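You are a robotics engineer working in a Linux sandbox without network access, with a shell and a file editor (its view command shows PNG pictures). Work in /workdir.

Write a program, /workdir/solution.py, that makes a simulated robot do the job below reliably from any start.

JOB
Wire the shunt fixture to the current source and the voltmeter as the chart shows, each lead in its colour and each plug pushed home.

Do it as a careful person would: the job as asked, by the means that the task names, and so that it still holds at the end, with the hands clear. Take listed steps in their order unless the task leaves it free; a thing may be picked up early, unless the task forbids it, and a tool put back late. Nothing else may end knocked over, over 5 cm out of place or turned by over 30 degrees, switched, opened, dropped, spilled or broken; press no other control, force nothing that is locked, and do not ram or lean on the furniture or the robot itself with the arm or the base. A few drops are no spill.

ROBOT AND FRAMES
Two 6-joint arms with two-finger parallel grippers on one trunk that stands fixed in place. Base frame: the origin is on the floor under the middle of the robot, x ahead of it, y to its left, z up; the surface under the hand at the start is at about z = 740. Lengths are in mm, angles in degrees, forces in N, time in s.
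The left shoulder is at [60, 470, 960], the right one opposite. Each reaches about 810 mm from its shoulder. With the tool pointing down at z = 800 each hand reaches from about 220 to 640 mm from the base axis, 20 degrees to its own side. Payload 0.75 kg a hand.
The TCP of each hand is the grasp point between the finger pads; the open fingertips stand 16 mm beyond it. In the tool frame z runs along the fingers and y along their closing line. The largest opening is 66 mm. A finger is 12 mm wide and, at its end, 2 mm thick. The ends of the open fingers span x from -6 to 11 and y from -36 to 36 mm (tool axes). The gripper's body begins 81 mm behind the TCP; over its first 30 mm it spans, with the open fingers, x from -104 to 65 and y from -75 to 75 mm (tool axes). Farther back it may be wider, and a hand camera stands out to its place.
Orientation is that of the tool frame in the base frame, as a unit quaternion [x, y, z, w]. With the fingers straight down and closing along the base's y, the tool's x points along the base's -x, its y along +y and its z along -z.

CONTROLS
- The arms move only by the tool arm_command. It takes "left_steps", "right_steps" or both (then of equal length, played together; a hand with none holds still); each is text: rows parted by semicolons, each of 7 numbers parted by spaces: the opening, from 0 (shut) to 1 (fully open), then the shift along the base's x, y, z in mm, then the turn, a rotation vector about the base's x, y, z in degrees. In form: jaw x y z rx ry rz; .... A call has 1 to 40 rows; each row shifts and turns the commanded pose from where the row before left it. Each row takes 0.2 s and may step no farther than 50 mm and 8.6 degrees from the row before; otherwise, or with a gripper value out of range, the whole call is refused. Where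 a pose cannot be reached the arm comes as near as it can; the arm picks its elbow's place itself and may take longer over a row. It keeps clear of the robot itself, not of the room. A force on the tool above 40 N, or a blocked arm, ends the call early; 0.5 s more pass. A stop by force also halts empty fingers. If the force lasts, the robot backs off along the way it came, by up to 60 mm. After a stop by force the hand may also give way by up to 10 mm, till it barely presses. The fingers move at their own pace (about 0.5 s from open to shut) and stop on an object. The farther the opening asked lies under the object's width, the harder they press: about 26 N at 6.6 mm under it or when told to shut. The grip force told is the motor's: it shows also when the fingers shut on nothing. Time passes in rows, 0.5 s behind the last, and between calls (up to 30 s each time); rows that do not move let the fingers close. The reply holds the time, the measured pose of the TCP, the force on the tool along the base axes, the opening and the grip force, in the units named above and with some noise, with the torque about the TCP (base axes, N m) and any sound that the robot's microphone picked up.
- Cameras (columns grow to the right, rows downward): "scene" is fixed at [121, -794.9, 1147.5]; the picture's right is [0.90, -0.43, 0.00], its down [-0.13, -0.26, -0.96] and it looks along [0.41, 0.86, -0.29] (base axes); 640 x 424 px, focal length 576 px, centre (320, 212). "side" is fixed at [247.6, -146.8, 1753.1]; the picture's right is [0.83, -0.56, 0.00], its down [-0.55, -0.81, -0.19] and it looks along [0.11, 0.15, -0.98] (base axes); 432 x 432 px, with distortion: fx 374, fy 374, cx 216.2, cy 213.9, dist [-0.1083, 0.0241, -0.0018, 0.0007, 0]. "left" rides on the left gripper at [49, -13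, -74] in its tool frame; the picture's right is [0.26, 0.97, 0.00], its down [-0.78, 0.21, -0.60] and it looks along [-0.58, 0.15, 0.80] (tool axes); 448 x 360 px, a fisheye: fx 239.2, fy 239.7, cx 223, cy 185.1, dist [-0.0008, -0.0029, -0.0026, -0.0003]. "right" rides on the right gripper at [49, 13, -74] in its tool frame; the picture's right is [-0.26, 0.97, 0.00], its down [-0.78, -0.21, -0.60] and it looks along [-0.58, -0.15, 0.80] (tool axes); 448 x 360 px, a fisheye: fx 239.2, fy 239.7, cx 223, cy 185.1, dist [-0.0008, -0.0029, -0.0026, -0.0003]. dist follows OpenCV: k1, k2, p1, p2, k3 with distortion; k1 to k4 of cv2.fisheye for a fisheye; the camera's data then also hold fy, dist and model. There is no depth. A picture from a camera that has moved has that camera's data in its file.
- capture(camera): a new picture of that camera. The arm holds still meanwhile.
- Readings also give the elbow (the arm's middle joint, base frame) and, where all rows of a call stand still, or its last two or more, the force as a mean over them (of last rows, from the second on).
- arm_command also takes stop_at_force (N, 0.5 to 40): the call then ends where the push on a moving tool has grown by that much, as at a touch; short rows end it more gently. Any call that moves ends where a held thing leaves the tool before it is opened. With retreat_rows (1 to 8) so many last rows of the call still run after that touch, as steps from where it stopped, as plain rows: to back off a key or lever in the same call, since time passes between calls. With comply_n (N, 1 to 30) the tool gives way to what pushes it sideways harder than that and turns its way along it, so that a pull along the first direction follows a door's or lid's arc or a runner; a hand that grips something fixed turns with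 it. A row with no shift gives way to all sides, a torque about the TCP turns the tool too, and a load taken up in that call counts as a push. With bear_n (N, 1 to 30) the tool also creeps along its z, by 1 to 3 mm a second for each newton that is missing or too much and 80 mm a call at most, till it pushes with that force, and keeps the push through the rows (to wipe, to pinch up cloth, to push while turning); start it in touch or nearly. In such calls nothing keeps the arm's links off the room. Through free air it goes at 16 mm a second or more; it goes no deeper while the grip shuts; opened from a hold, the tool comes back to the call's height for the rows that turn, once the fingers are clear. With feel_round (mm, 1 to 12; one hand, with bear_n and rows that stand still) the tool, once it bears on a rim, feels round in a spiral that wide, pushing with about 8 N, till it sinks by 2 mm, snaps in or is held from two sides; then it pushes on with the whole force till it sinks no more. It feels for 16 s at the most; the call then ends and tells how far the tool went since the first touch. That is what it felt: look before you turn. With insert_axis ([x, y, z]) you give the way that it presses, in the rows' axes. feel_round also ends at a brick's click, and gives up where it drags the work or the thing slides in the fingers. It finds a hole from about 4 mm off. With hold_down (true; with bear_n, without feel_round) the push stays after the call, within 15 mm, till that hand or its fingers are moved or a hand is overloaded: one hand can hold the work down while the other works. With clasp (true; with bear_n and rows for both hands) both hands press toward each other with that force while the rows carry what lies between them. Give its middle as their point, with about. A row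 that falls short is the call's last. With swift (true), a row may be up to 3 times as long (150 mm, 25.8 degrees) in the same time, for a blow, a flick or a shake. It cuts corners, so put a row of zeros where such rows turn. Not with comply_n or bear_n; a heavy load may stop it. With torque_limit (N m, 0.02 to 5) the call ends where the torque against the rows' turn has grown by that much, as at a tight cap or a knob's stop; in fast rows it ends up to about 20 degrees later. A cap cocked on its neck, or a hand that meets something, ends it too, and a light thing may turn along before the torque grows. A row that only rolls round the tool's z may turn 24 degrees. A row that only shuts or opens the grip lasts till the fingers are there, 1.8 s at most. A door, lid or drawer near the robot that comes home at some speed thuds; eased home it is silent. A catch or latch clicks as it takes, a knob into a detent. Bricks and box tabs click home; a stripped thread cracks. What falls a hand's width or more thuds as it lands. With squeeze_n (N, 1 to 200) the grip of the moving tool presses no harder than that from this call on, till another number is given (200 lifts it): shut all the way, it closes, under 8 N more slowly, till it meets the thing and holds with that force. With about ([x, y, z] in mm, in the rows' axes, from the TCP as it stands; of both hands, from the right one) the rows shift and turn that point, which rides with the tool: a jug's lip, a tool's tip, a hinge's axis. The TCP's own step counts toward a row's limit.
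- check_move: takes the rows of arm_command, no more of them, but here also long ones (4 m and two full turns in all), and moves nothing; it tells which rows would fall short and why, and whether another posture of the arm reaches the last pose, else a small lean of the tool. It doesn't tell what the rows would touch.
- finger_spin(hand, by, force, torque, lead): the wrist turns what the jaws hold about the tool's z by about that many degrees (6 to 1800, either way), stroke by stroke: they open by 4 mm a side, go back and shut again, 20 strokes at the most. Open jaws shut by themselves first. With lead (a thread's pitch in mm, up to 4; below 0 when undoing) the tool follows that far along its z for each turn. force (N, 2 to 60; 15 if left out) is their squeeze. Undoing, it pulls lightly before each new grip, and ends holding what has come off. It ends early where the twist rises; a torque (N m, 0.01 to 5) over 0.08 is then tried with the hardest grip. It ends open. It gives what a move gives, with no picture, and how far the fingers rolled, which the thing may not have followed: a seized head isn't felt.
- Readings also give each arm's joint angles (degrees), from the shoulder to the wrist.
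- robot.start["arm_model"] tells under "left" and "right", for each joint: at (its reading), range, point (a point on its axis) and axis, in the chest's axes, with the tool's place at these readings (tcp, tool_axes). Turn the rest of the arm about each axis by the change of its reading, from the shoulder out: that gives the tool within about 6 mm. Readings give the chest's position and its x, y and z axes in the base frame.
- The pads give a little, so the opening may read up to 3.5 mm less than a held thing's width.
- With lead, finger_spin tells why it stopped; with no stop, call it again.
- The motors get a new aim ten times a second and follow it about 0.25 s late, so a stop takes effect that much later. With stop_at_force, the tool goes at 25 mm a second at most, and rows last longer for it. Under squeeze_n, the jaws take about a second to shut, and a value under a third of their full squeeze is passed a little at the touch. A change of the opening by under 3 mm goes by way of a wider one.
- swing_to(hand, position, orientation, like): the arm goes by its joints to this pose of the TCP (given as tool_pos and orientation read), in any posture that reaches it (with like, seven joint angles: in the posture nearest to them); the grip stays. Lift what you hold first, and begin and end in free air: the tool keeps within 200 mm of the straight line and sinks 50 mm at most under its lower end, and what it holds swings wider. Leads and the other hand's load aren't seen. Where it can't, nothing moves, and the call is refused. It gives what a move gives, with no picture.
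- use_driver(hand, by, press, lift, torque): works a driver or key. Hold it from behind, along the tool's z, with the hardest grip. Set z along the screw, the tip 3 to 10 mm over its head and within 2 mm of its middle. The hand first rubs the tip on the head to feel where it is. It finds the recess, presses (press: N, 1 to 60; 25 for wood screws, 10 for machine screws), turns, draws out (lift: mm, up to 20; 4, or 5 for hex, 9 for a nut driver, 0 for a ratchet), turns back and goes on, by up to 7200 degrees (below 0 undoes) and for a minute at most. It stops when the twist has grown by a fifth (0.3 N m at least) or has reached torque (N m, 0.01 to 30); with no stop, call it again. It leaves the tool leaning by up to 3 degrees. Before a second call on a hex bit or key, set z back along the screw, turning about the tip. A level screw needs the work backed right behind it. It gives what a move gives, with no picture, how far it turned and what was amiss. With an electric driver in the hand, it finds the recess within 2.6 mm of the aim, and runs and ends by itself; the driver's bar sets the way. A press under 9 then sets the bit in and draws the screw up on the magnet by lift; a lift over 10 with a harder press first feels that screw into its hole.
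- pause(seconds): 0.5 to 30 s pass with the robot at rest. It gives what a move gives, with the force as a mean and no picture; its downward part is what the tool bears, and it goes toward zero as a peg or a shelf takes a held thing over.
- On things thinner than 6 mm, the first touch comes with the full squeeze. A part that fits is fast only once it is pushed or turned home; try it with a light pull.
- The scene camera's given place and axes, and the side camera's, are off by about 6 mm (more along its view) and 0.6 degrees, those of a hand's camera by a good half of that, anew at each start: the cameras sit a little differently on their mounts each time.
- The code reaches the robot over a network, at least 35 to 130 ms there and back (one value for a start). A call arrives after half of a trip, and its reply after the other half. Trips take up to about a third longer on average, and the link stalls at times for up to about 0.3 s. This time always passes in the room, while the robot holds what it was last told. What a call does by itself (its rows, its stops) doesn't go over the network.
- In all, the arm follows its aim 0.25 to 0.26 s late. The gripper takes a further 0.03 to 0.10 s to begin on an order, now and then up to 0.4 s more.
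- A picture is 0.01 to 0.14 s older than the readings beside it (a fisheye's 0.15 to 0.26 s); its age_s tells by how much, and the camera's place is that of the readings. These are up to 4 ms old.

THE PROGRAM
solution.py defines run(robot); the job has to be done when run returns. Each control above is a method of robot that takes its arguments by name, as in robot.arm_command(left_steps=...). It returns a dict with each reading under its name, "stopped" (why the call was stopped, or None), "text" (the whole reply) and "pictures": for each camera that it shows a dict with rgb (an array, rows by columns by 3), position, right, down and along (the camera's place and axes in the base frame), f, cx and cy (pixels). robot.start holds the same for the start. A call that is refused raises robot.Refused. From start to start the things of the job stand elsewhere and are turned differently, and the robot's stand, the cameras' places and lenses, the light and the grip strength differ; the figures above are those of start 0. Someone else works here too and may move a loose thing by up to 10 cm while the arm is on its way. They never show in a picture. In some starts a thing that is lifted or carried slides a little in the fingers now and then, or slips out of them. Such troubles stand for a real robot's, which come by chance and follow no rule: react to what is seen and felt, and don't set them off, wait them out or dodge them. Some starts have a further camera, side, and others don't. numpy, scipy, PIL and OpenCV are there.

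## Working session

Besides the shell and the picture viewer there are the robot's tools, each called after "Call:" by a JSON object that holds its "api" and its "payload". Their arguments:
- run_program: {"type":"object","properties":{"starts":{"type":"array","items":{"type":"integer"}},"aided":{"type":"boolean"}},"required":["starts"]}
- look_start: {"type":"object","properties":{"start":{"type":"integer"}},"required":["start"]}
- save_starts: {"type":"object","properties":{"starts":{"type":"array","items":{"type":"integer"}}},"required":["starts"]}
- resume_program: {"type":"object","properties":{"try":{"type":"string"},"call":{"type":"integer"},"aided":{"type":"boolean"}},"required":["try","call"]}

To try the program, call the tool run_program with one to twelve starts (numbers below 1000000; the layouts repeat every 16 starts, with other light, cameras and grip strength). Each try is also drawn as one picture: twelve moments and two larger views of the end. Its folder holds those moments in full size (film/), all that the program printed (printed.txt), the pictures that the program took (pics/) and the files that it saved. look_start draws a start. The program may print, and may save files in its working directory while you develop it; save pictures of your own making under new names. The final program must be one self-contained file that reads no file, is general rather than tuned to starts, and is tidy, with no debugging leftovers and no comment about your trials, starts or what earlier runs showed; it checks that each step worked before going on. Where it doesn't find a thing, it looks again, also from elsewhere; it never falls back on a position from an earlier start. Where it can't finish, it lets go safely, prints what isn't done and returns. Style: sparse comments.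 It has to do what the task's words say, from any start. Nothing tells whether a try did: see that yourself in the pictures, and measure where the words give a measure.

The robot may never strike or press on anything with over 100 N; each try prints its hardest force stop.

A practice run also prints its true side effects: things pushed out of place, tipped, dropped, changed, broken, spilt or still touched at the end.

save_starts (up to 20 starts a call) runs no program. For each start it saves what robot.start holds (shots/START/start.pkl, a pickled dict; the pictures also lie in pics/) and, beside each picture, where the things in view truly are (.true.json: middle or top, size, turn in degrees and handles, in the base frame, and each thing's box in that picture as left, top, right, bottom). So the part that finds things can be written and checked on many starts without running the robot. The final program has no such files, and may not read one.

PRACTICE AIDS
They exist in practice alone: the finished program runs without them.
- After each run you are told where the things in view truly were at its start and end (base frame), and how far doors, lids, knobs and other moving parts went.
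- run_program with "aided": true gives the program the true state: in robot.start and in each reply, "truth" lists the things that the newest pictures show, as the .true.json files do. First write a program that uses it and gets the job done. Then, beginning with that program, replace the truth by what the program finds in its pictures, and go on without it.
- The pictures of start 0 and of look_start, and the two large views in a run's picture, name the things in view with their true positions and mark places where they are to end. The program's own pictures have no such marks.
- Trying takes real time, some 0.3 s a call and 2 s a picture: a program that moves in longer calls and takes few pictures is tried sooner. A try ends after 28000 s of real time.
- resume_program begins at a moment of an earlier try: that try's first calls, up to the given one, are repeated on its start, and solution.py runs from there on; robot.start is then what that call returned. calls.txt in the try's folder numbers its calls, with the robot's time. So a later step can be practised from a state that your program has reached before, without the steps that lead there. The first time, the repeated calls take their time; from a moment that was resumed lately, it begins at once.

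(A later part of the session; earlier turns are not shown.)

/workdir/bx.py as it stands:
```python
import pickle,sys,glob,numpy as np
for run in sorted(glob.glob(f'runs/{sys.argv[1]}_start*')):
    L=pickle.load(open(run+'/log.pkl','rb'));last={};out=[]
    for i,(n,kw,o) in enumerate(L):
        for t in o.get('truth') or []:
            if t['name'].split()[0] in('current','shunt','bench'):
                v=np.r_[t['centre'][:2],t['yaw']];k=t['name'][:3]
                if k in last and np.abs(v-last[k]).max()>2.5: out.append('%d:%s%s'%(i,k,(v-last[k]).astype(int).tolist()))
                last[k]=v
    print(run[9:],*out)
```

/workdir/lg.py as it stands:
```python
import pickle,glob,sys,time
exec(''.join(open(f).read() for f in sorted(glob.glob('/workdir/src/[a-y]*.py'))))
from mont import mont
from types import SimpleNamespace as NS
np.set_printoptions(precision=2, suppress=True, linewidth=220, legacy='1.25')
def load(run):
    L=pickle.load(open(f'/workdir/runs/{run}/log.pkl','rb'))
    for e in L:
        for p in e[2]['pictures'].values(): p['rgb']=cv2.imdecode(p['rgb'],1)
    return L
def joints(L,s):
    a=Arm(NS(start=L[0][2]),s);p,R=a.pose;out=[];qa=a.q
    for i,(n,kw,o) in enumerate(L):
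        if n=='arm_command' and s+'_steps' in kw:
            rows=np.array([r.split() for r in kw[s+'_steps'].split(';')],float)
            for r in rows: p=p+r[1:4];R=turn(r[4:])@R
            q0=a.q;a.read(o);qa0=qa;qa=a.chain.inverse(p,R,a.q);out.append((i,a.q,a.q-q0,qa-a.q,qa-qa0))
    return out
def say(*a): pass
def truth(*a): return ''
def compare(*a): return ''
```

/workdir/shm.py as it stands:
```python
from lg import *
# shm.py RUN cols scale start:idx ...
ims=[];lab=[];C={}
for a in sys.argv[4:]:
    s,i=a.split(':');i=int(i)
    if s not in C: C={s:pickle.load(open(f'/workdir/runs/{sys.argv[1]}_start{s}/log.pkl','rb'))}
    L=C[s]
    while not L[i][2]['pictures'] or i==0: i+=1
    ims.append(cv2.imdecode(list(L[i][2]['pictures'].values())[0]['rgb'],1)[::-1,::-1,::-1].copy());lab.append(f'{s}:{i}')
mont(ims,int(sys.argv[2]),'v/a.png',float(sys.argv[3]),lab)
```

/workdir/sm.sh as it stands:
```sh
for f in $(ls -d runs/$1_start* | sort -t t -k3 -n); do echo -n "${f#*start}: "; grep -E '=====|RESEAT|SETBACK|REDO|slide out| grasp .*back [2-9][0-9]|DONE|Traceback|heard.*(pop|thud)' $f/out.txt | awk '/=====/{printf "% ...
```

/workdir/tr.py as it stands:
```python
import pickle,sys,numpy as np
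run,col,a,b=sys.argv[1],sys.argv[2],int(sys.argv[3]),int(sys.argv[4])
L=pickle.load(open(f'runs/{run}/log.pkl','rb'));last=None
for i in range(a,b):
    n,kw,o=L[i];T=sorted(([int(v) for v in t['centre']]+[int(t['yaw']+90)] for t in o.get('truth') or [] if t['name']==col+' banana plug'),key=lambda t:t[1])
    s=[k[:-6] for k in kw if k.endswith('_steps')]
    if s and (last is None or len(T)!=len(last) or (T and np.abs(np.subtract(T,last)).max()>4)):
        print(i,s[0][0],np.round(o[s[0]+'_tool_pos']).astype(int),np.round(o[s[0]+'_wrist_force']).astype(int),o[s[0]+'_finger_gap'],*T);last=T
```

Call:
{"api": "run_program", "payload": {"starts": [9,20,21,23,39,22,24,19], "aided": true}}

```text
start 9: the program ran to its end; ended at 1988 s after 925 calls; force stops 1, the hardest at 40 N; side effects: none; picture: runs/013_start9/film.png
truly, at the start (base frame, mm): red patch lead middle [288.0, -112.0, 743.0]; red banana plug middle [396.0, -65.0, 746.0], turned -79.0 degrees; red banana plug middle [406.0, -113.0, 746.0], turned -79.0 degrees; black patch lead middle [250.0, 174.0, 743.0]; black banana plug middle [366.0, 155.0, 746.0], turned -111.0 degrees; black banana plug middle [349.0, 110.0, 746.0], turned -111.0 degrees; yellow patch lead middle [312.0, -228.0, 743.0]; yellow banana plug middle [418.0, -177.0, 746.0], turned -76.0 degrees; yellow banana plug middle [429.0, -224.0, 746.0], turned -76.0 degrees; blue patch lead middle [319.0, 63.0, 743.0]; blue banana plug middle [435.0, 86.0, 746.0], turned -91.0 degrees; blue banana plug middle [434.0, 38.0, 746.0], turned -91.0 degrees; bench voltmeter middle [553.0, -165.0, 787.0], turned -90.0 degrees; brass thumb nut middle [365.0, 287.0, 750.0], turned -90.0 degrees; brass thumb nut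 middle [420.0, 287.0, 750.0], turned -90.0 degrees; current source middle [553.0, 145.0, 787.0], turned -90.0 degrees
truly, at the end (base frame, mm): red patch lead middle [387.0, 28.0, 750.0]; red banana plug middle [475.0, 110.0, 746.0], turned -88.0 degrees; red banana plug middle [479.0, 43.0, 776.0], turned -88.0 degrees; black patch lead middle [408.0, 24.0, 759.0]; black banana plug middle [487.0, 139.0, 775.0], turned -85.0 degrees; black banana plug middle [483.0, -71.0, 776.0], turned -88.0 degrees; yellow patch lead middle [384.0, -58.0, 757.0]; yellow banana plug middle [480.0, 5.0, 776.0], turned -88.0 degrees; yellow banana plug middle [483.0, -127.0, 776.0], turned -90.0 degrees; blue patch lead middle [372.0, -96.0, 759.0]; blue banana plug middle [482.0, -33.0, 776.0], turned -88.0 degrees; blue banana plug middle [484.0, -165.0, 776.0], turned -90.0 degrees; brass thumb nut middle [365.0, 287.0, 750.0], turned -90.0 degrees; steel pillar middle [380.0, 340.0, 752.0], turned -90.0 degrees; brass thumb nut middle [420.0, 287.0, 750.0], turned -90.0 degrees; steel pillar middle [430.0, 340.0, 752.0], turned -90.0 degrees
Trying again: there is no red plug in socket PLUS
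Trying again: something lies in the way of the fingers
Trying again: the blue lead is caught on the way
Trying again: the fingers did not close on the lead alone
Trying again: the red plug is not where it was
Trying again: the red plug is not where it was
Trying again: the red plug is not where it was
Trying again: the red plug is not where it was
Trying again: the fingers did not close on the lead alone
Trying again: the right arm was stopped: stopped in row 2 (right hand): the force on the tool passed its limit at 40 N (the readings are from after the stop); the commanded pose is now the measured one
Trying again: something lies in the way of the fingers
Trying again: the fingers did not close on the lead alone
Trying again: something lies in the way of the fingers
Trying again: something lies in the way of the fingers
Trying again: something lies in the way of the fingers
Trying again: something lies in the way of the fingers
Trying again: something lies in the way of the fingers
Trying again: the fingers did not close on the lead alone
Not done: the red plug in PLUS

start 20: the program ran to its end; ended at 1192 s after 556 calls; force stops 0; side effects: none; picture: runs/013_start20/film.png
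truly, at the start (base frame, mm): red patch lead middle [332.0, -68.0, 744.0]; red banana plug middle [448.0, -90.0, 746.0], turned -115.0 degrees; red banana plug middle [430.0, -131.0, 746.0], turned -113.0 degrees; black patch lead middle [314.0, 103.0, 743.0]; black banana plug middle [429.0, 126.0, 746.0], turned -91.0 degrees; black banana plug middle [428.0, 78.0, 746.0], turned -91.0 degrees; yellow patch lead middle [287.0, -204.0, 743.0]; yellow banana plug middle [404.0, -214.0, 746.0], turned -107.0 degrees; yellow banana plug middle [391.0, -260.0, 746.0], turned -107.0 degrees; blue patch lead middle [281.0, -70.0, 743.0]; blue banana plug middle [369.0, 8.0, 747.0], turned -62.0 degrees; blue banana plug middle [397.0, -38.0, 746.0], turned -64.0 degrees; current source middle [540.0, 97.0, 787.0], turned -88.0 degrees; brass thumb nut middle [365.0, 237.0, 750.0], turned -90.0 degrees; brass thumb nut middle [420.0, 237.0, 750.0], turned -90.0 degrees; brass thumb nut middle [475.0, 237.0, 750.0], turned -90.0 degrees
truly, at the end (base frame, mm): red patch lead middle [370.0, 0.0, 758.0]; red banana plug middle [473.0, 57.0, 776.0], turned -88.0 degrees; red banana plug middle [483.0, -3.0, 776.0], turned -90.0 degrees; black patch lead middle [376.0, -16.0, 759.0]; black banana plug middle [471.0, 95.0, 776.0], turned -88.0 degrees; black banana plug middle [483.0, -117.0, 776.0], turned -91.0 degrees; yellow patch lead middle [375.0, -94.0, 761.0]; yellow banana plug middle [484.0, -41.0, 776.0], turned -90.0 degrees; yellow banana plug middle [483.0, -177.0, 776.0], turned -90.0 degrees; blue patch lead middle [377.0, -140.0, 754.0]; blue banana plug middle [484.0, -79.0, 776.0], turned -90.0 degrees; blue banana plug middle [484.0, -215.0,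 776.0], turned -90.0 degrees; brass thumb nut middle [365.0, 237.0, 750.0], turned -90.0 degrees; steel pillar middle [380.0, 290.0, 752.0], turned -90.0 degrees; red test board middle [310.0, 360.0, 748.0], turned -94.0 degrees; white retaining cap middle [250.0, 389.0, 748.0], turned -90.0 degrees
All eight plugs are home.

start 21: the program ran to its end; ended at 1378 s after 632 calls; force stops 0; side effects: none; picture: runs/013_start21/film.png
truly, at the start (base frame, mm): red patch lead middle [273.0, -87.0, 743.0]; red banana plug middle [375.0, -29.0, 746.0], turned -72.0 degrees; red banana plug middle [390.0, -74.0, 746.0], turned -72.0 degrees; black patch lead middle [316.0, 132.0, 743.0]; black banana plug middle [428.0, 169.0, 746.0], turned -83.0 degrees; black banana plug middle [433.0, 121.0, 746.0], turned -83.0 degrees; yellow patch lead middle [278.0, -164.0, 743.0]; yellow banana plug middle [391.0, -132.0, 746.0], turned -86.0 degrees; yellow banana plug middle [394.0, -180.0, 746.0], turned -86.0 degrees; blue patch lead middle [331.0, 21.0, 743.0]; blue banana plug middle [439.0, 70.0, 746.0], turned -78.0 degrees; blue banana plug middle [449.0, 23.0, 746.0], turned -78.0 degrees; bench voltmeter middle [553.0, -165.0, 787.0], turned -90.0 degrees; shunt fixture middle [553.0, -10.0, 797.0], turned -90.0 degrees; brass thumb nut middle [365.0, 287.0, 750.0], turned -90.0 degrees; current source middle [548.0, 148.0, 787.0], turned -88.0 degrees
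truly, at the end (base frame, mm): red patch lead middle [378.0, 44.0, 757.0]; red banana plug middle [480.0, 107.0, 776.0], turned -87.0 degrees; red banana plug middle [484.0, 47.0, 776.0], turned -90.0 degrees; black patch lead middle [382.0, 38.0, 758.0]; black banana plug middle [479.0, 145.0, 776.0], turned -87.0 degrees; black banana plug middle [484.0, -67.0, 776.0], turned -91.0 degrees; yellow patch lead middle [374.0, -55.0, 759.0]; yellow banana plug middle [484.0, 9.0, 776.0], turned -90.0 degrees; yellow banana plug middle [483.0, -127.0, 776.0], turned -91.0 degrees; blue patch lead middle [378.0, -79.0, 762.0]; blue banana plug middle [484.0, -29.0, 776.0], turned -90.0 degrees; blue banana plug middle [484.0, -164.0, 776.0], turned -91.0 degrees; brass thumb nut middle [365.0, 287.0, 750.0], turned -90.0 degrees; steel pillar middle [380.0, 340.0, 752.0], turned -90.0 degrees; brass thumb nut middle [420.0, 287.0, 750.0], turned -90.0 degrees; steel pillar middle [430.0, 340.0, 752.0], turned -90.0 degrees
Trying again: socket D is not where it was
Trying again: the fingers did not close on the lead alone
All eight plugs are home.

start 23: the program ran to its end; ended at 1646 s after 743 calls; force stops 0; side effects: none; picture: runs/013_start23/film.png
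truly, at the start (base frame, mm): red patch lead middle [324.0, -110.0, 743.0]; red banana plug middle [434.0, -69.0, 746.0], turned -81.0 degrees; red banana plug middle [442.0, -116.0, 746.0], turned -81.0 degrees; black patch lead middle [270.0, 154.0, 743.0]; black banana plug middle [377.0, 202.0, 746.0], turned -78.0 degrees; black banana plug middle [387.0, 155.0, 746.0], turned -78.0 degrees; yellow patch lead middle [363.0, -211.0, 743.0]; yellow banana plug middle [467.0, -156.0, 746.0], turned -74.0 degrees; yellow banana plug middle [480.0, -202.0, 746.0], turned -74.0 degrees; blue patch lead middle [302.0, 42.0, 743.0]; blue banana plug middle [419.0, 30.0, 746.0], turned -108.0 degrees; blue banana plug middle [404.0, -16.0, 746.0], turned -108.0 degrees; current source middle [537.0, 150.0, 787.0], turned -87.0 degrees; brass thumb nut middle [365.0, 287.0, 750.0], turned -90.0 degrees; brass thumb nut middle [420.0, 287.0, 750.0], turned -90.0 degrees; shunt fixture middle [553.0, -10.0, 797.0], turned -90.0 degrees
truly, at the end (base frame, mm): red patch lead middle [400.0, 7.0, 760.0]; red banana plug middle [471.0, 108.0, 776.0], turned -86.0 degrees; red banana plug middle [433.0, -5.0, 776.0], turned -60.0 degrees; black patch lead middle [398.0, 3.0, 760.0]; black banana plug middle [468.0, 146.0, 776.0], turned -86.0 degrees; black banana plug middle [489.0, -103.0, 776.0], turned -60.0 degrees; yellow patch lead middle [377.0, -107.0, 758.0]; yellow banana plug middle [452.0, -37.0, 775.0], turned -58.0 degrees; yellow banana plug middle [516.0, -133.0, 776.0], turned -89.0 degrees; blue patch lead middle [389.0, -154.0, 759.0]; blue banana plug middle [471.0, -70.0, 776.0], turned -60.0 degrees; blue banana plug middle [516.0, -171.0,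 776.0], turned -89.0 degrees; brass thumb nut middle [365.0, 287.0, 750.0], turned -90.0 degrees; steel pillar middle [380.0, 340.0, 752.0], turned -90.0 degrees; brass thumb nut middle [420.0, 287.0, 750.0], turned -90.0 degrees; steel pillar middle [430.0, 340.0, 752.0], turned -90.0 degrees
Trying again: the black plug cannot be brought to MINUS in this grasp
Trying again: the blue lead is caught on the way
Trying again: the red plug is out of reach
All eight plugs are home.

start 39: the program ran to its end; ended at 1149 s after 561 calls; force stops 0; side effects: none; picture: runs/013_start39/film.png
truly, at the start (base frame, mm): red patch lead middle [324.0, -110.0, 743.0]; red banana plug middle [434.0, -69.0, 746.0], turned -81.0 degrees; red banana plug middle [442.0, -116.0, 746.0], turned -81.0 degrees; black patch lead middle [270.0, 154.0, 743.0]; black banana plug middle [377.0, 202.0, 746.0], turned -78.0 degrees; black banana plug middle [387.0, 155.0, 746.0], turned -78.0 degrees; yellow patch lead middle [363.0, -211.0, 743.0]; yellow banana plug middle [467.0, -156.0, 746.0], turned -74.0 degrees; yellow banana plug middle [480.0, -202.0, 746.0], turned -74.0 degrees; blue patch lead middle [302.0, 42.0, 743.0]; blue banana plug middle [419.0, 30.0, 746.0], turned -108.0 degrees; blue banana plug middle [404.0, -16.0, 746.0], turned -108.0 degrees; brass thumb nut middle [365.0, 287.0, 750.0], turned -90.0 degrees; current source middle [537.0, 150.0, 787.0], turned -87.0 degrees; brass thumb nut middle [420.0, 287.0, 750.0], turned -90.0 degrees; steel pillar middle [380.0, 340.0, 752.0], turned -90.0 degrees
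truly, at the end (base frame, mm): red patch lead middle [367.0, 75.0, 763.0]; red banana plug middle [471.0, 108.0, 776.0], turned -87.0 degrees; red banana plug middle [483.0, 47.0, 776.0], turned -90.0 degrees; black patch lead middle [382.0, 44.0, 760.0]; black banana plug middle [468.0, 146.0, 776.0], turned -88.0 degrees; black banana plug middle [484.0, -67.0, 776.0], turned -90.0 degrees; yellow patch lead middle [399.0, -86.0, 758.0]; yellow banana plug middle [484.0, 9.0, 776.0], turned -90.0 degrees; yellow banana plug middle [515.0, -133.0, 776.0], turned -89.0 degrees; blue patch lead middle [401.0, -96.0, 755.0]; blue banana plug middle [484.0, -29.0, 776.0], turned -90.0 degrees; blue banana plug middle [515.0, -171.0, 776.0], turned -89.0 degrees; brass thumb nut middle [365.0, 287.0, 750.0], turned -90.0 degrees; steel pillar middle [380.0, 340.0, 752.0], turned -90.0 degrees; brass thumb nut middle [420.0, 287.0, 750.0], turned -90.0 degrees; steel pillar middle [430.0, 340.0, 752.0], turned -90.0 degrees
Trying again: the fingers did not close on the lead alone
All eight plugs are home.

start 22: the program ran to its end; ended at 1873 s after 818 calls; force stops 16, the hardest at 46 N; side effects: none; picture: runs/013_start22/film.png
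truly, at the start (base frame, mm): red patch lead middle [261.0, -40.0, 743.0]; red banana plug middle [375.0, -11.0, 746.0], turned -88.0 degrees; red banana plug middle [377.0, -59.0, 746.0], turned -88.0 degrees; black patch lead middle [225.0, 128.0, 742.0]; black banana plug middle [341.0, 146.0, 746.0], turned -93.0 degrees; black banana plug middle [339.0, 99.0, 746.0], turned -93.0 degrees; yellow patch lead middle [291.0, -146.0, 743.0]; yellow banana plug middle [405.0, -175.0, 746.0], turned -116.0 degrees; yellow banana plug middle [384.0, -218.0, 746.0], turned -116.0 degrees; blue patch lead middle [313.0, 65.0, 743.0]; blue banana plug middle [429.0, 90.0, 746.0], turned -91.0 degrees; blue banana plug middle [428.0, 42.0, 746.0], turned -91.0 degrees; bench voltmeter middle [553.0, -165.0, 787.0], turned -90.0 degrees; shunt fixture middle [553.0, -10.0, 797.0], turned -90.0 degrees; brass thumb nut middle [365.0, 287.0, 750.0], turned -90.0 degrees; current source middle [553.0, 145.0, 787.0], turned -90.0 degrees
truly, at the end (base frame, mm): red patch lead middle [400.0, 191.0, 758.0]; red banana plug middle [473.0, 146.0, 776.0], turned -107.0 degrees; red banana plug middle [416.0, 103.0, 776.0], turned -113.0 degrees; black patch lead middle [346.0, 134.0, 755.0]; black banana plug middle [485.0, 182.0, 776.0], turned -107.0 degrees; black banana plug middle [401.0, 68.0, 750.0], turned -83.0 degrees; yellow patch lead middle [276.0, 35.0, 752.0]; yellow banana plug middle [401.0, 68.0, 776.0], turned -113.0 degrees; yellow banana plug middle [339.0, -98.0, 746.0], turned -126.0 degrees; blue patch lead middle [340.0, 24.0, 770.0]; blue banana plug middle [385.0, 34.0, 776.0], turned 68.0 degrees; blue banana plug middle [453.0, -74.0, 776.0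], turned -129.0 degrees; brass thumb nut middle [365.0, 287.0, 750.0], turned -90.0 degrees; steel pillar middle [380.0, 340.0, 752.0], turned -90.0 degrees; brass thumb nut middle [420.0, 287.0, 750.0], turned -90.0 degrees; steel pillar middle [430.0, 340.0, 752.0], turned -90.0 degrees
again: the left arm was stopped: stopped in row 3 (left hand): the force on the tool passed its limit at 40 N (the readings are from after the stop); the commanded pose is now the measured one
Trying again: the left arm was stopped: stopped in row 7 (left hand): the force on the tool passed its limit at 40 N (the readings are from after the stop); the commanded pose is now the measured one
Trying again: the left arm was stopped: stopped in row 3 (left hand): the force on the tool passed its limit at 40 N (the readings are from after the stop); the commanded pose is now the measured one
Trying again: the left arm was stopped: stopped in row 2 (left hand): the force on the tool passed its limit at 40 N (the readings are from after the stop); the commanded pose is now the measured one
Trying again: the left arm was stopped: stopped in row 3 (left hand): the force on the tool passed its limit at 40 N (the readings are from after the stop); the commanded pose is now the measured one
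Trying again: the left arm was stopped: stopped in row 3 (left hand): the force on the tool passed its limit at 40 N (the readings are from after the stop); the commanded pose is now the measured one
Trying again: the left arm was stopped: stopped in row 5 (left hand): the force on the tool passed its limit at 40 N (the readings are from after the stop); the commanded pose is now the measured one
Trying again: the left arm was stopped: stopped in row 4 (left hand): the force on the tool passed its limit at 40 N (the readings are from after the stop); the commanded pose is now the measured one
Trying again: the left arm was stopped: stopped in row 4 (left hand): the force on the tool passed its limit at 40 N (the readings are from after the stop); the commanded pose is now the measured one
Trying again: the left arm was stopped: stopped in row 4 (left hand): the force on the tool passed its limit at 40 N (the readings are from after the stop); the commanded pose is now the measured one
Trying again: the fingers did not close on the lead alone
Trying again: the black lead is caught on the way
Trying again: socket VOLTS is not where it was
Trying again: socket VOLTS is not where it was
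Trying again: the right arm was stopped: stopped in row 3 (right hand): the force on the tool passed its limit at 40 N (the readings are from after the stop); the commanded pose is now the measured one
Trying again: socket VOLTS is not where it was
Not done: the yellow plug in VOLTS, the black plug in D

start 24: the program ran to its end; ended at 1086 s after 516 calls; force stops 0; side effects: none; picture: runs/013_start24/film.png
truly, at the start (base frame, mm): red patch lead middle [298.0, -66.0, 743.0]; red banana plug middle [410.0, -30.0, 746.0], turned -83.0 degrees; red banana plug middle [416.0, -77.0, 746.0], turned -84.0 degrees; black patch lead middle [294.0, 213.0, 743.0]; black banana plug middle [410.0, 172.0, 746.0], turned -114.0 degrees; black banana plug middle [377.0, 142.0, 746.0], turned -118.0 degrees; yellow patch lead middle [303.0, -143.0, 743.0]; yellow banana plug middle [421.0, -148.0, 746.0], turned -106.0 degrees; yellow banana plug middle [407.0, -194.0, 746.0], turned -106.0 degrees; blue patch lead middle [328.0, 95.0, 743.0]; blue banana plug middle [443.0, 76.0, 746.0], turned -110.0 degrees; blue banana plug middle [428.0, 30.0, 746.0], turned -113.0 degrees; bench voltmeter middle [547.0, -171.0, 787.0], turned -87.0 degrees; brass thumb nut middle [365.0, 287.0, 750.0], turned -90.0 degrees; current source middle [553.0, 145.0, 787.0], turned -90.0 degrees; brass thumb nut middle [420.0, 287.0, 750.0], turned -90.0 degrees
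truly, at the end (base frame, mm): red patch lead middle [379.0, 48.0, 757.0]; red banana plug middle [484.0, 107.0, 776.0], turned -90.0 degrees; red banana plug middle [484.0, 45.0, 776.0], turned -88.0 degrees; black patch lead middle [384.0, 35.0, 763.0]; black banana plug middle [484.0, 145.0, 776.0], turned -90.0 degrees; black banana plug middle [486.0, -69.0, 776.0], turned -89.0 degrees; yellow patch lead middle [373.0, -53.0, 756.0]; yellow banana plug middle [485.0, 7.0, 776.0], turned -89.0 degrees; yellow banana plug middle [476.0, -136.0, 776.0], turned -88.0 degrees; blue patch lead middle [386.0, -69.0, 761.0]; blue banana plug middle [486.0, -31.0, 776.0], turned -89.0 degrees; blue banana plug middle [478.0, -174.0, 776.0], turned -88.0 degrees; brass thumb nut middle [365.0, 287.0, 750.0], turned -90.0 degrees; steel pillar middle [380.0, 340.0, 752.0], turned -90.0 degrees; brass thumb nut middle [420.0, 287.0, 750.0], turned -90.0 degrees; steel pillar middle [430.0, 340.0, 752.0], turned -90.0 degrees
All eight plugs are home.

start 19: the program ran to its end; ended at 963 s after 484 calls; force stops 0; side effects: none; picture: runs/013_start19/film.png
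truly, at the start (base frame, mm): red patch lead middle [294.0, -80.0, 743.0]; red banana plug middle [402.0, -34.0, 746.0], turned -79.0 degrees; red banana plug middle [412.0, -81.0, 746.0], turned -79.0 degrees; black patch lead middle [284.0, 187.0, 743.0]; black banana plug middle [401.0, 181.0, 746.0], turned -105.0 degrees; black banana plug middle [389.0, 134.0, 746.0], turned -105.0 degrees; yellow patch lead middle [328.0, -200.0, 743.0]; yellow banana plug middle [445.0, -184.0, 746.0], turned -94.0 degrees; yellow banana plug middle [441.0, -232.0, 746.0], turned -94.0 degrees; blue patch lead middle [290.0, 80.0, 743.0]; blue banana plug middle [406.0, 60.0, 746.0], turned -112.0 degrees; blue banana plug middle [388.0, 15.0, 746.0], turned -112.0 degrees; current source middle [552.0, 152.0, 787.0], turned -90.0 degrees; brass thumb nut middle [365.0, 287.0, 750.0], turned -90.0 degrees; brass thumb nut middle [420.0, 287.0, 750.0], turned -90.0 degrees; shunt fixture middle [553.0, -10.0, 797.0], turned -90.0 degrees
truly, at the end (base frame, mm): red patch lead middle [375.0, 60.0, 757.0]; red banana plug middle [483.0, 114.0, 776.0], turned -90.0 degrees; red banana plug middle [484.0, 47.0, 776.0], turned -90.0 degrees; black patch lead middle [384.0, 41.0, 758.0]; black banana plug middle [482.0, 152.0, 776.0], turned -89.0 degrees; black banana plug middle [485.0, -67.0, 776.0], turned -90.0 degrees; yellow patch lead middle [377.0, -41.0, 757.0]; yellow banana plug middle [483.0, 8.0, 776.0], turned -90.0 degrees; yellow banana plug middle [484.0, -127.0, 776.0], turned -90.0 degrees; blue patch lead middle [392.0, -56.0, 762.0]; blue banana plug middle [483.0, -29.0, 776.0], turned -90.0 degrees; blue banana plug middle [484.0, -165.0, 776.0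], turned -90.0 degrees; brass thumb nut middle [365.0, 287.0, 750.0], turned -90.0 degrees; steel pillar middle [380.0, 340.0, 752.0], turned -90.0 degrees; brass thumb nut middle [420.0, 287.0, 750.0], turned -90.0 degrees; steel pillar middle [430.0, 340.0, 752.0], turned -90.0 degrees
All eight plugs are home.
```

```bash
cd /workdir && bash sm.sh 013 | cut -c1-420; python3 bx.py 013 | cut -c1-400; grep -h -E ' carry | SNAG ' runs/013_*/out.txt | awk '{m=0; s=$0; gsub(/[][,]/,"",s); n=split(s,a," "); for(i=3;i<=n;i++) if(a[i]>m) m=a[i]; print m}' | sort -n | uniq -c | awk '{printf "%s:%s ",$2,$1}'
```

```text
9: 47:D(lr) 119:COM(lr) 189:MINUS(ll) 232:PLUS(ll) [277 SETBACK] 286:B(rr) 332:C(ll) [tug61] [343 SETBACK] 355:A(rr) 399:VOLTS(rr) 442:C(ll) [454 slide] [465 SETBACK] 487:PLUS(ll) [tug36] [528 SETBACK] 540:PLUS(ll) [544 SETBACK] 553:PLUS(ll) [557 SETBACK] 566:PLUS(ll) [570 SETBACK] 579:PLUS(ll) [583 SETBACK] 592:C(rr) [604 SETBACK] 630:C(rr) [647 SETBACK] 686:C(rr) [699 SETBACK] 717:PLUS(ll) [tug51] [730 SETBACK] 742
19: 48:D(lr) 120:PLUS(ll) 164:MINUS(ll) [201 RESEAT] 225:B(rr) 273:VOLTS(rr) 314:COM(rr) 360:C(ll) [397 RESEAT] 427:A(rr) [482 DONE] 
20: 62:COM(rr) 109:PLUS(rl) 183:C(rr) [195 slide] 243:D(lr) 328:MINUS(ll) 386:B(rr) [400 slide] 437:A(rr) 487:VOLTS(rr) [553 DONE] 
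21: 45:D(lr) [99 REDO] [110 REDO] [115 SETBACK] 137:PLUS(ll) 180:COM(lr) 254:B(rr) 318:A(ll) 362:D(rr) 405:C(ll) [tug56] [417 SETBACK] 429:C(ll) [tug41] [469 slide] 500:MINUS(ll) [tug31] 569:VOLTS(rr) [580 slide] [630 DONE] 
22: 48:COM(rr) 95:C(ll) [130 RESEAT] 161:A(ll) [197 SETBACK] [199 SETBACK] [201 SETBACK] [203 SETBACK] [205 SETBACK] [208 SETBACK] [211 SETBACK] [214 SETBACK] [217 SETBACK] [220 SETBACK] [223 SETBACK] [226 SETBACK] [229 SETBACK] 248:D(lr) [261 SETBACK] 281:D(lr) [302 SETBACK] 352:MINUS(ll) 423:PLUS(ll) 501:B(rr) [551 RESEAT] 609:VOLTS(rr) [631 SETBACK] 678:VOLTS(rr) [700 SETBACK] 747:D(rr) [751 SETBACK] 787:VOLTS(rr)
23: 46:PLUS(rl) 118:D(lr) 197:B(rr) 249:VOLTS(rr) 294:COM(rr) 358:MINUS(ll) [379 SETBACK] 418:MINUS(ll) 478:C(rr) [tug76] [489 slide] [tug46] [518 slide] [525 SETBACK] 549:A(rr) [tug46] [583 SETBACK] 592:C(rr) 634:A(rr) [688 RESEAT] [740 DONE] 
24: 49:PLUS(ll) 93:B(rr) 138:VOLTS(rr) 180:COM(rr) [193 slide] 248:C(ll) [tug36] [261 slide] 319:A(rr) [330 slide] 368:D(lr) [432 RESEAT] 456:MINUS(ll) [514 DONE] 
39: 50:PLUS(rl) 123:D(lr) 200:COM(rr) 252:C(ll) 297:A(rr) 347:MINUS(ll) 388:VOLTS(rr) 435:B(rr) [449 SETBACK] 461:B(rr) [tug31] [474 slide] [559 DONE] 
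start19
start20
start21
start22 197:shu[-15, 5, -12] 199:shu[-33, 12, -9] 199:cur[0, 7, -7] 201:shu[-7, 7, -1] 201:cur[0, 3, -3] 203:shu[-22, 16, -1] 203:cur[-2, 4, -5] 205:shu[-12, 0, -12] 234:shu[-9, 6, 0] 234:ben[-46, 45, -41] 299:shu[7, -13, 11]
start23 519:shu[-13, -2, 11] 521:shu[-4, -2, 2] 526:shu[-4, -2, 3] 541:shu[-24, -11, 14] 716:shu[6, 3, 2]
start24
start39
start9
1:16 2:30 3:24 4:20 5:3 6:1 8:2 11:1 14:1 15:1 20:2 
```

```bash
cd /workdir && awk '$1>=160 && $1<=206' runs/013_start22/out.txt | cut -c1-230; cat > mv.py <<'E'
import pickle,sys,numpy as np
run,a,b=sys.argv[1],int(sys.argv[2]),int(sys.argv[3])
L=pickle.load(open(f'runs/{run}/log.pkl','rb'))
for i in range(a,b):
    n,kw,o=L[i];s=[k[:-6] for k in kw if k.endswith('_steps')]
    if s:
        rows=np.array([r.split() for r in kw[s[0]+'_steps'].split(';')],float)
        print(i,s[0][0],'cmd',rows[:,1:].sum(0).round().astype(int),'at',np.round(o[s[0]+'_tool_pos']).astype(int),'F',np.round(o[s[0]+'_wrist_force']).astype(int),o[s[0]+'_finger_gap'],o.get('heard') or '',(o['stopped'] or '')[:20])
    else: print(i,n)
E
python3 mv.py 013_start22 188 206
```

```text
161 sight CURRENT SOURCE 0.91 0.91 [-0.33 -0.37  0.  ] -0.1
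161 loose red(371,-9,5 q0.95) red(373,-56,3 q0.63) yel(401,-176,-6 q0.96) yel(382,-217,-12 q0.90) bla(334,149,-2 q0.82) bla(333,101,-1 q0.78) bla-extra(424,-322,-11 q0.14 FALSE) bla-extra(331,-311,-179 q0.11 FALSE) bla-extra(316,-
161 plan A(ll 6.1) D(rr 0.9) PLUS(ll 2.6) MINUS(ll 1.1) B(rr 3.2) VOLTS(rr 0.2)
161 ===== A [373.29 -55.9  745.61   3.46  -3.15] left left
164 hover [373.29 -55.9  745.61   3.46  -3.15] (4.0, -4.0) [[371.44, -8.42, 745.41, 4.59, 0.69, 0.8], [372.97, -56.82, 746.08, 3.21, 0.21, 0.8]]
164 grasp cost 0.61 back 0 roll -4.0 room 11.4 11.4 pitch 0
168 over [0.24 0.09 0.06]
170 down [-1.01  0.94  0.14] 23.2
172 grip [-0.67  1.07 -0.28] 11.1
178 carry [3, 2, 0, 1, 2]
179 held [  0.     0.   -12.62   0.     0.21] 0.0
179 held fresh [  0.23  -0.01 -12.11  -0.59   1.9 ] 0.87
179 approach 85 roll 0.0 match 0.93 miss [-85.65  -1.41  25.42] mouth [0.98 0.39 0.34] T [-113.    -0.1   24.9] yaw -1 tilt 91 box [554.0, -10.0]
181 held [  0.11  -0.07 -12.02  -0.72   1.89] 0.81
181 approach 28 roll 0.0 match 0.95 miss [-32.07   1.71  -3.85] mouth [1.05 0.28 0.34] T [-60.    2.   -3.1] yaw 0 tilt 88 box [554.0, -10.0]
183 held [ -0.38   0.11 -11.92  -0.2    1.37] 0.66
183 approach 12 roll 0.0 match 0.94 miss [-13.3   -1.05  -0.94] mouth [1.31 0.18 0.38] T [-40.   -1.3  -1.1] yaw -1 tilt 89 box [554.0, -10.0]
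185 held [ -0.33  -0.19 -11.73  -0.73   1.44] 0.46
185 held fresh [ -2.25   0.14 -15.33   0.91  -9.44] 0.38
185 approach 4 roll 0.0 match 0.94 miss [-4.88 -2.4  -0.17] mouth [0.89 0.14 0.19] T [-32.   -1.5  -1.1] yaw -1 tilt 89 box [554.0, -10.0]
186 push 4 1 [ 2.22 -0.56  0.77] T [-25.   -0.6  -0.1] yaw 0 tilt 89 box [554.0, -10.0] 
187 push 8 4.5 [ 6.95 -0.39  0.76] T [-21.   -0.7  -0.1] yaw 0 tilt 89 box [554.0, -10.0] 
188 push 12 7.5 [ 9.54 -0.32  0.26] T [-18.   -0.7  -0.1] yaw 0 tilt 89 box [554.0, -10.0] 
189 push 14 9.5 [12.15 -0.01  0.4 ] T [-15.   -0.8  -0.1] yaw 0 tilt 89 box [554.0, -10.0] 
190 heard snap
190 push 14 11 [13.48  0.12  0.53] T [-14.   -0.8  -0.1] yaw 0 tilt 90 box [554.0, -10.0] snap
196 sight SHUNT FIXTURE 0.85 0.85 [1.14 0.41 0.  ] 0.1
196 check A [-0.16 -0.21 -0.    0.41  0.1 ] 0.81 T [-14.    0.2  -0.1] yaw 0 tilt 90 box [554.0, -10.0]
197 SETBACK the left arm was stopped: stopped in row 6 (left hand): the force on the tool passed its limit at 40 N (the readings are from after the stop); the commanded pose is now the measured one
199 SETBACK the left arm was stopped: stopped in row 4 (left hand): the force on the tool passed its limit at 40 N (the readings are from after the stop); the commanded pose is now the measured one
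201 SETBACK the left arm was stopped: stopped in row 3 (left hand): the force on the tool passed its limit at 40 N (the readings are from after the stop); the commanded pose is now the measured one
203 SETBACK the left arm was stopped: stopped in row 3 (left hand): the force on the tool passed its limit at 40 N (the readings are from after the stop); the commanded pose is now the measured one
205 SETBACK the left arm was stopped: stopped in row 7 (left hand): the force on the tool passed its limit at 40 N (the readings are from after the stop); the commanded pose is now the measured one
188 l cmd [14  8  2  0 -1  1] at [475  38 790] F [-19  11   5] 11.1  
189 l cmd [8 5 1 0 0 1] at [478  38 790] F [-19  10   2] 11.1  
190 l cmd [5 4 1 0 0 0] at [479  38 790] F [-18   8   0] 11.1 snap 
191 l cmd [-36 -29   0   0   1  -4] at [479  37 790] F [ 3 -5 -2] 11.1  
192 l cmd [0 0 0 0 0 0] at [479  38 790] F [ 2 -4 -1] 22.0  
193 l cmd [ 3 -3 32 -1 -1  0] at [480  38 809] F [ 0 -1 -6] 22.0  
194 l cmd [0 0 8 0 0 0] at [479  36 818] F [ 3 -6 -5] 22.4  
195 l cmd [-21   2  15   0  -1  -1] at [465  41 838] F [ 10 -14  -2] 66.1  
196 capture
197 l cmd [-145  100   89    0   -2   -2] at [385  82 851] F [-1  2 -4] 66.1  stopped in row 6 (le
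198 l cmd [0 0 0 0 0 0] at [385  81 851] F [ 0 -2 -3] 66.1  
199 l cmd [-65  58  83  -2  -3  -1] at [355  98 869] F [-2  2 -5] 66.1  stopped in row 4 (le
200 l cmd [0 0 0 0 0 0] at [356  97 866] F [ 0  0 -7] 66.1  
201 l cmd [-36  43  67  -1  -2  -2] at [345 107 868] F [ 1  0 -6] 66.1  stopped in row 3 (le
202 l cmd [0 0 0 0 0 0] at [345 107 867] F [ 0  1 -5] 66.1  
203 l cmd [-25  33  66  -1  -3  -3] at [335 116 874] F [-1  2 -7] 66.1  stopped in row 3 (le
204 l cmd [0 0 0 0 0 0] at [335 115 875] F [-2  3 -6] 66.1  
205 l cmd [-16  26  58  -1  -2  -2] at [323 134 912] F [ 3 -3 -6] 66.1  stopped in row 7 (le
```

```bash
cd /workdir && ls runs/013_start22/film | head -20; python3 shm.py 013 3 1.0 22:164 22:179 22:181 22:185 22:196 22:232
```

```text
00_0s.png
01_51s.png
02_99s.png
03_180s.png
04_271s.png
05_426s.png
06_593s.png
07_951s.png
08_1115s.png
09_1306s.png
10_1614s.png
11_1873s.png
```

View /workdir/v/a.png

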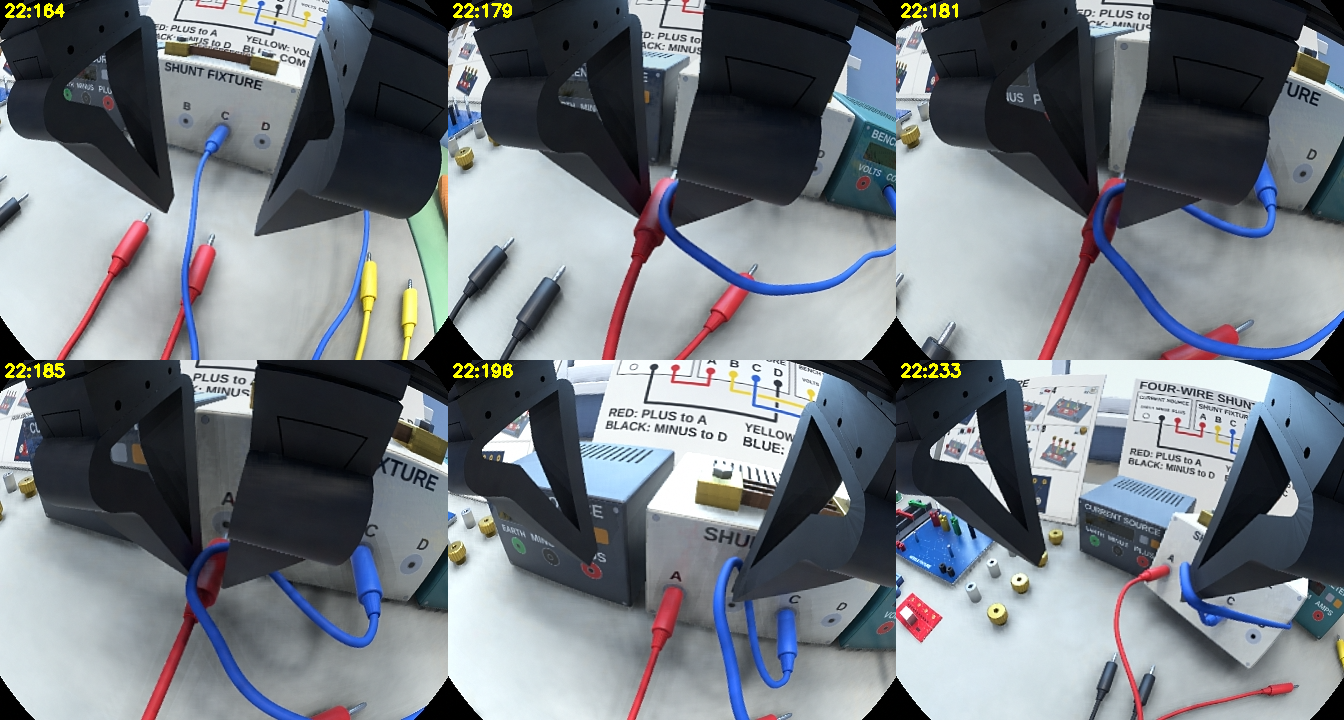

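```bash
cd /workdir && awk '$1>=232 && $1<=278' runs/013_start9/out.txt | grep -v ' held \[' | cut -c1-190; python3 tr.py 013_start9 red 255 290; python3 shm.py 013 3 1.0 9:252 9:258 9:268 9:335 9:446 9:491 23:482 23:508 23:552
```

```text
232 sight BENCH VOLTMETER 0.91 0.91 [0.52 0.39 0.  ] 0.1
232 loose red(390,-65,12 q0.94) red(399,-113,8 q0.92) blu(415,61,55 q0.94) blu-extra(414,-169,-26 q0.35 FALSE) yel(422,-225,13 q0.94) yel(411,-178,13 q0.84)
232 plan PLUS(ll 5.1) C(rr 0.4) A(rr 1.5) B(rr 3.4) VOLTS(rr 0.1)
232 ===== PLUS [389.89 -65.1  745.59  12.44  -3.2 ] left left
237 hover [389.89 -65.1  745.59  12.44  -3.2 ] (4.0, -12.0) [[390.52, -65.34, 745.25, 10.59, -0.27, 0.92], [399.25, -113.08, 745.51, 10.86, 0.65, 0.89]]
237 grasp cost 0.00 back 4 roll -12.0 room 11.4 11.4 pitch 0
241 over [-0.73  0.78 -0.7 ]
243 down [-0.89  0.56  0.41] 23.2
245 grip [-0.41  0.05  0.6 ] 10.8
253 carry [1, 2, 2, 3, 2, 3, 3]
254 held fresh [  5.69   0.48 -17.83  -0.23   1.2 ] 0.48
254 approach 85 roll 0.0 match 0.95 miss [-83.08  -0.22  19.89] mouth [-0.01 -0.13  0.68] T [-114.     0.    22.9] yaw 0 tilt 90 box [553.0, 145.0]
256 approach 28 roll 0.0 match 0.94 miss [-30.37   1.24  -5.41] mouth [ 0.35 -0.36  1.11] T [-61.    2.   -1.1] yaw -1 tilt 89 box [553.0, 145.0]
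258 approach 12 roll 0.0 match 0.94 miss [-12.11   0.69  -1.2 ] mouth [ 0.23 -0.55  0.88] T [-43.    0.    2.9] yaw 1 tilt 91 box [553.0, 145.0]
260 approach 4 roll 0.0 match 0.93 miss [-4.49 -0.18 -0.62] mouth [ 0.21 -0.51  0.9 ] T [-35.   -1.    2.9] yaw 1 tilt 93 box [553.0, 145.0]
261 push 4 1 [ 2.78 -1.87  0.78] T [-28.   -2.    3.9] yaw 1 tilt 95 box [553.0, 145.0] 
262 push 8 4.5 [ 2.96 -3.06 -1.02] T [-28.   -3.    1.9] yaw 1 tilt 96 box [553.0, 145.0] 
263 push 12 7.5 [ 4.38 -4.52 -2.56] T [-27.   -4.    0.9] yaw 2 tilt 99 box [553.0, 145.0] 
264 push 14 9.5 [ 7.88 -6.69 -1.79] T [-26.5  -2.2   1.9] yaw -1 tilt 100 box [555.0, 144.0] 
265 push 14 11 [ 9.9  -7.67 -1.02] T [-26.2  -1.8   2.9] yaw -2 tilt 101 box [556.0, 144.0] 
266 push 14 12.5 [10.41 -8.02 -0.84] T [-26.9  -0.4   2.9] yaw -3 tilt 101 box [556.0, 144.0] 
270 MOVE miss [ -8.63 -10.41  -0.19]
272 sight CURRENT SOURCE 0.0 0.91 [ 3.72 -5.79  0.  ] 4.1
272 check PLUS [-6.58 -0.11  0.   -0.08  0.06] 0.08 T [-35.6  -9.8 -30.1] yaw 10 tilt 90 box [557.0, 144.0]
274 sight CURRENT SOURCE 0.92 0.92 [ 0.08 -0.01  0.  ] -0.1
274 check PLUS [ 3.83  0.03  0.01 -0.38 -0.01] 0.17 T [-35.6  -9.8 -30.1] yaw 10 tilt 90 box [557.0, 144.0]
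275 MOVE miss [ 9.5  14.12 -2.31]
277 sight CURRENT SOURCE 0.93 0.93 [-0.03 -0.33  0.  ] 0.0
277 check PLUS [3.74 0.18 0.03 0.41 0.11] 0.17 T [-35.6  -9.8 -30.1] yaw 10 tilt 90 box [557.0, 144.0]
277 SETBACK there is no red plug in socket PLUS
255 l [431 116 788] [-7  7  2] 10.8 [402, -101, 746, -44] [437, 109, 775, -1]
257 l [449 115 792] [-7  7  2] 10.8 [402, -101, 746, -48] [455, 107, 779, 1]
259 l [456 115 792] [-2  0  2] 10.8 [402, -100, 746, -49] [463, 106, 779, 1]
261 l [463 114 792] [-8  5  4] 10.8 [402, -100, 746, -51] [470, 105, 780, 1]
264 l [468 109 789] [-22   8   2] 11.0 [402, -100, 746, -51] [475, 101, 778, 1]
268 l [471 107 790] [-1 -1 -2] 22.1 [402, -99, 746, -52] [470, 90, 746, 14]
```

View /workdir/v/a.png

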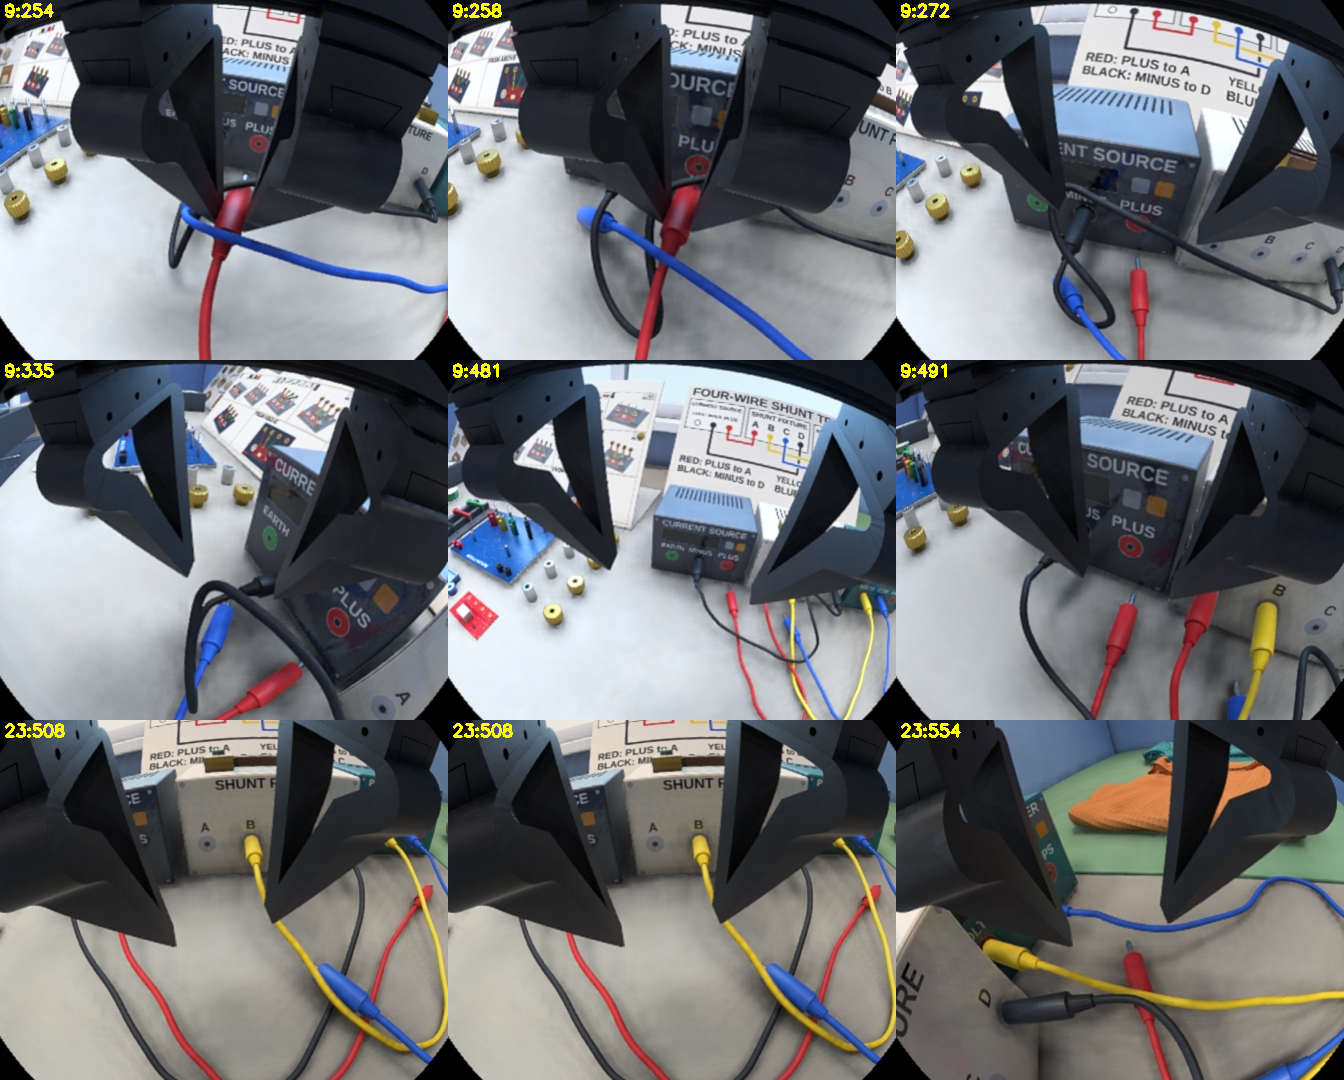

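```bash
cd /workdir && awk '$1>=487 && $1<=585 || $1>=717 && $1<=800' runs/013_start9/out.txt | grep -E 'hover|grasp|over|down|grip|lay|spot|SETB|carry' | cut -c1-150; python3 tr.py 013_start9 red 487 800 | cut -c1-100 | awk 'NR%2==1' | head -14; python3 shm.py 013 3 .8 9:510 9:543 9:556 9:720 9:745 9:790
```

```text
491 hover [463.08  84.22 745.58  14.02  -2.69] (4.0, 0.0) [[462.83, 83.67, 745.34, 13.14, -0.78, 0.77]]
491 grasp cost 1.51 back 36 roll 0.0 room 7.4 7.4 pitch 0
495 over [-0.78  0.48 -0.82]
497 down [-1.44 -0.32  1.03] 15.6
499 grip [-0.94 -0.29  1.41] 2.2
500 spot [418.   174.   745.93   0.     0.  ] -2.78
506 carry [2, 3, 1, 1, 1, 3]
509 lay [418.   174.   745.93   0.     0.  ] 0.0 [-0.84 -0.31  0.97] 2.2
517 hover [418.   174.   745.93   0.     0.  ] (4.0, 0.0) [[438.84, 171.05, 744.36, 54.41, -9.54, 0.81]]
519 hover [438.84 171.05 744.36  54.41  -9.54] (4.0, 0.0) [[434.99, 174.11, 744.94, 46.7, -11.13, 0.87]]
519 grasp cost 0.02 back 4 roll 0.0 room 11.4 11.4 pitch 0
523 over [0.09 0.14 0.41]
526 down [ 0.85 -4.77  1.34] 22.6
528 grip [ 0.85 -4.77  1.44] 0.0
528 SETBACK the fingers did not close on the lead alone
544 hover [457.17 144.91 745.21  33.94  -7.45] (4.0, 0.0) []
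544 SETBACK the red plug is not where it was
557 hover [456.95 144.95 745.18  34.43  -7.59] (4.0, 0.0) []
557 SETBACK the red plug is not where it was
570 hover [457.16 145.05 745.16  33.37  -9.06] (4.0, 0.0) []
570 SETBACK the red plug is not where it was
583 hover [456.76 145.18 745.22  34.68  -6.97] (4.0, 0.0) []
583 SETBACK the red plug is not where it was
722 hover [455.83 122.13 745.95  23.68  -0.96] (4.0, 0.0) [[455.0, 122.77, 745.84, 13.98, -3.27, 0.91]]
722 grasp cost 2.06 back 51 roll 0.0 room 7.4 7.4 pitch 0
726 over [-0.65 -0.81 -0.23]
728 down [-0.92 -1.37  1.19] 14.8
730 grip [-1.32 -1.15  0.98] 0.0
730 SETBACK the fingers did not close on the lead alone
745 hover [406.56 -29.94 745.67  35.57  -0.83] (4.0, 0.0) [[402.12, -27.91, 752.15, 21.18, -17.87, 0.48]]
745 grasp cost 1.57 back -4 roll 0.0 room 11.4 7.4 pitch -6
749 over [-1.29  0.56 -0.57]
752 down [-2.8   8.84 10.47] 18.8
753 SETBACK something lies in the way of the fingers
769 hover [413.79 -30.37 745.31  35.27  -0.12] (4.0, 0.0) [[409.24, -28.75, 752.63, 19.6, -22.53, 0.58]]
769 grasp cost 1.42 back -4 roll -10.0 room 11.4 11.4 pitch -11
773 over [-0.99  1.62 -0.75]
776 down [-4.51  8.29  5.73] 22.9
777 SETBACK something lies in the way of the fingers
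794 hover [419.67 -34.74 744.98  16.36  -6.76] (4.0, 0.0) [[419.11, -32.14, 746.12, 12.64, -19.46, 0.64]]
794 grasp cost 1.31 back -4 roll -2.0 room 11.4 11.4 pitch -7
798 over [ 0.74  1.93 -0.23]
488 r [ 305 -270  957] [ 5  4 -2] 65.9 [484, 47, 776, 0] [468, 84, 746, 14]
501 l [408  82 811] [  8 -10  -4] 2.2 [484, 47, 776, 0] [448, 85, 799, 15]
503 l [381 104 811] [ 7 -9 -4] 2.2 [484, 47, 776, 0] [422, 103, 799, 12]
505 l [383 156 812] [ 6 -7 -5] 2.2 [484, 47, 776, 0] [424, 149, 800, 4]
507 l [382 185 781] [ 0 -2  4] 2.2 [484, 47, 776, 0] [423, 175, 769, 2]
509 l [384 182 757] [0 1 5] 2.2 [484, 47, 776, 0] [424, 171, 747, -32]
511 l [385 181 757] [ 4 -3  1] 19.1 [484, 47, 776, 0] [421, 183, 746, 19]
513 l [386 178 814] [ 1  0 -6] 19.1 [484, 47, 776, 0] [437, 172, 750, 61]
524 l [428 171 772] [-2  1  2] 23.3 [484, 47, 776, 0] [458, 150, 751, 42]
645 r [428  28 805] [  2   3 -11] 11.0 [484, 47, 776, 0] [455, 141, 750, 50]
650 r [405  26 815] [ 3  2 -8] 11.0 [483, 46, 776, 0] [455, 134, 750, 52]
654 r [384 -37 818] [12 17 -8] 11.0 [479, 43, 776, 2] [457, 121, 753, 80]
656 r [378 -35 773] [ 0 -3  4] 11.0 [479, 43, 776, 2] [458, 122, 750, 51]
726 l [402 106 772] [-5  5  2] 0.1 [479, 43, 776, 2] [461, 122, 749, 34]
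```

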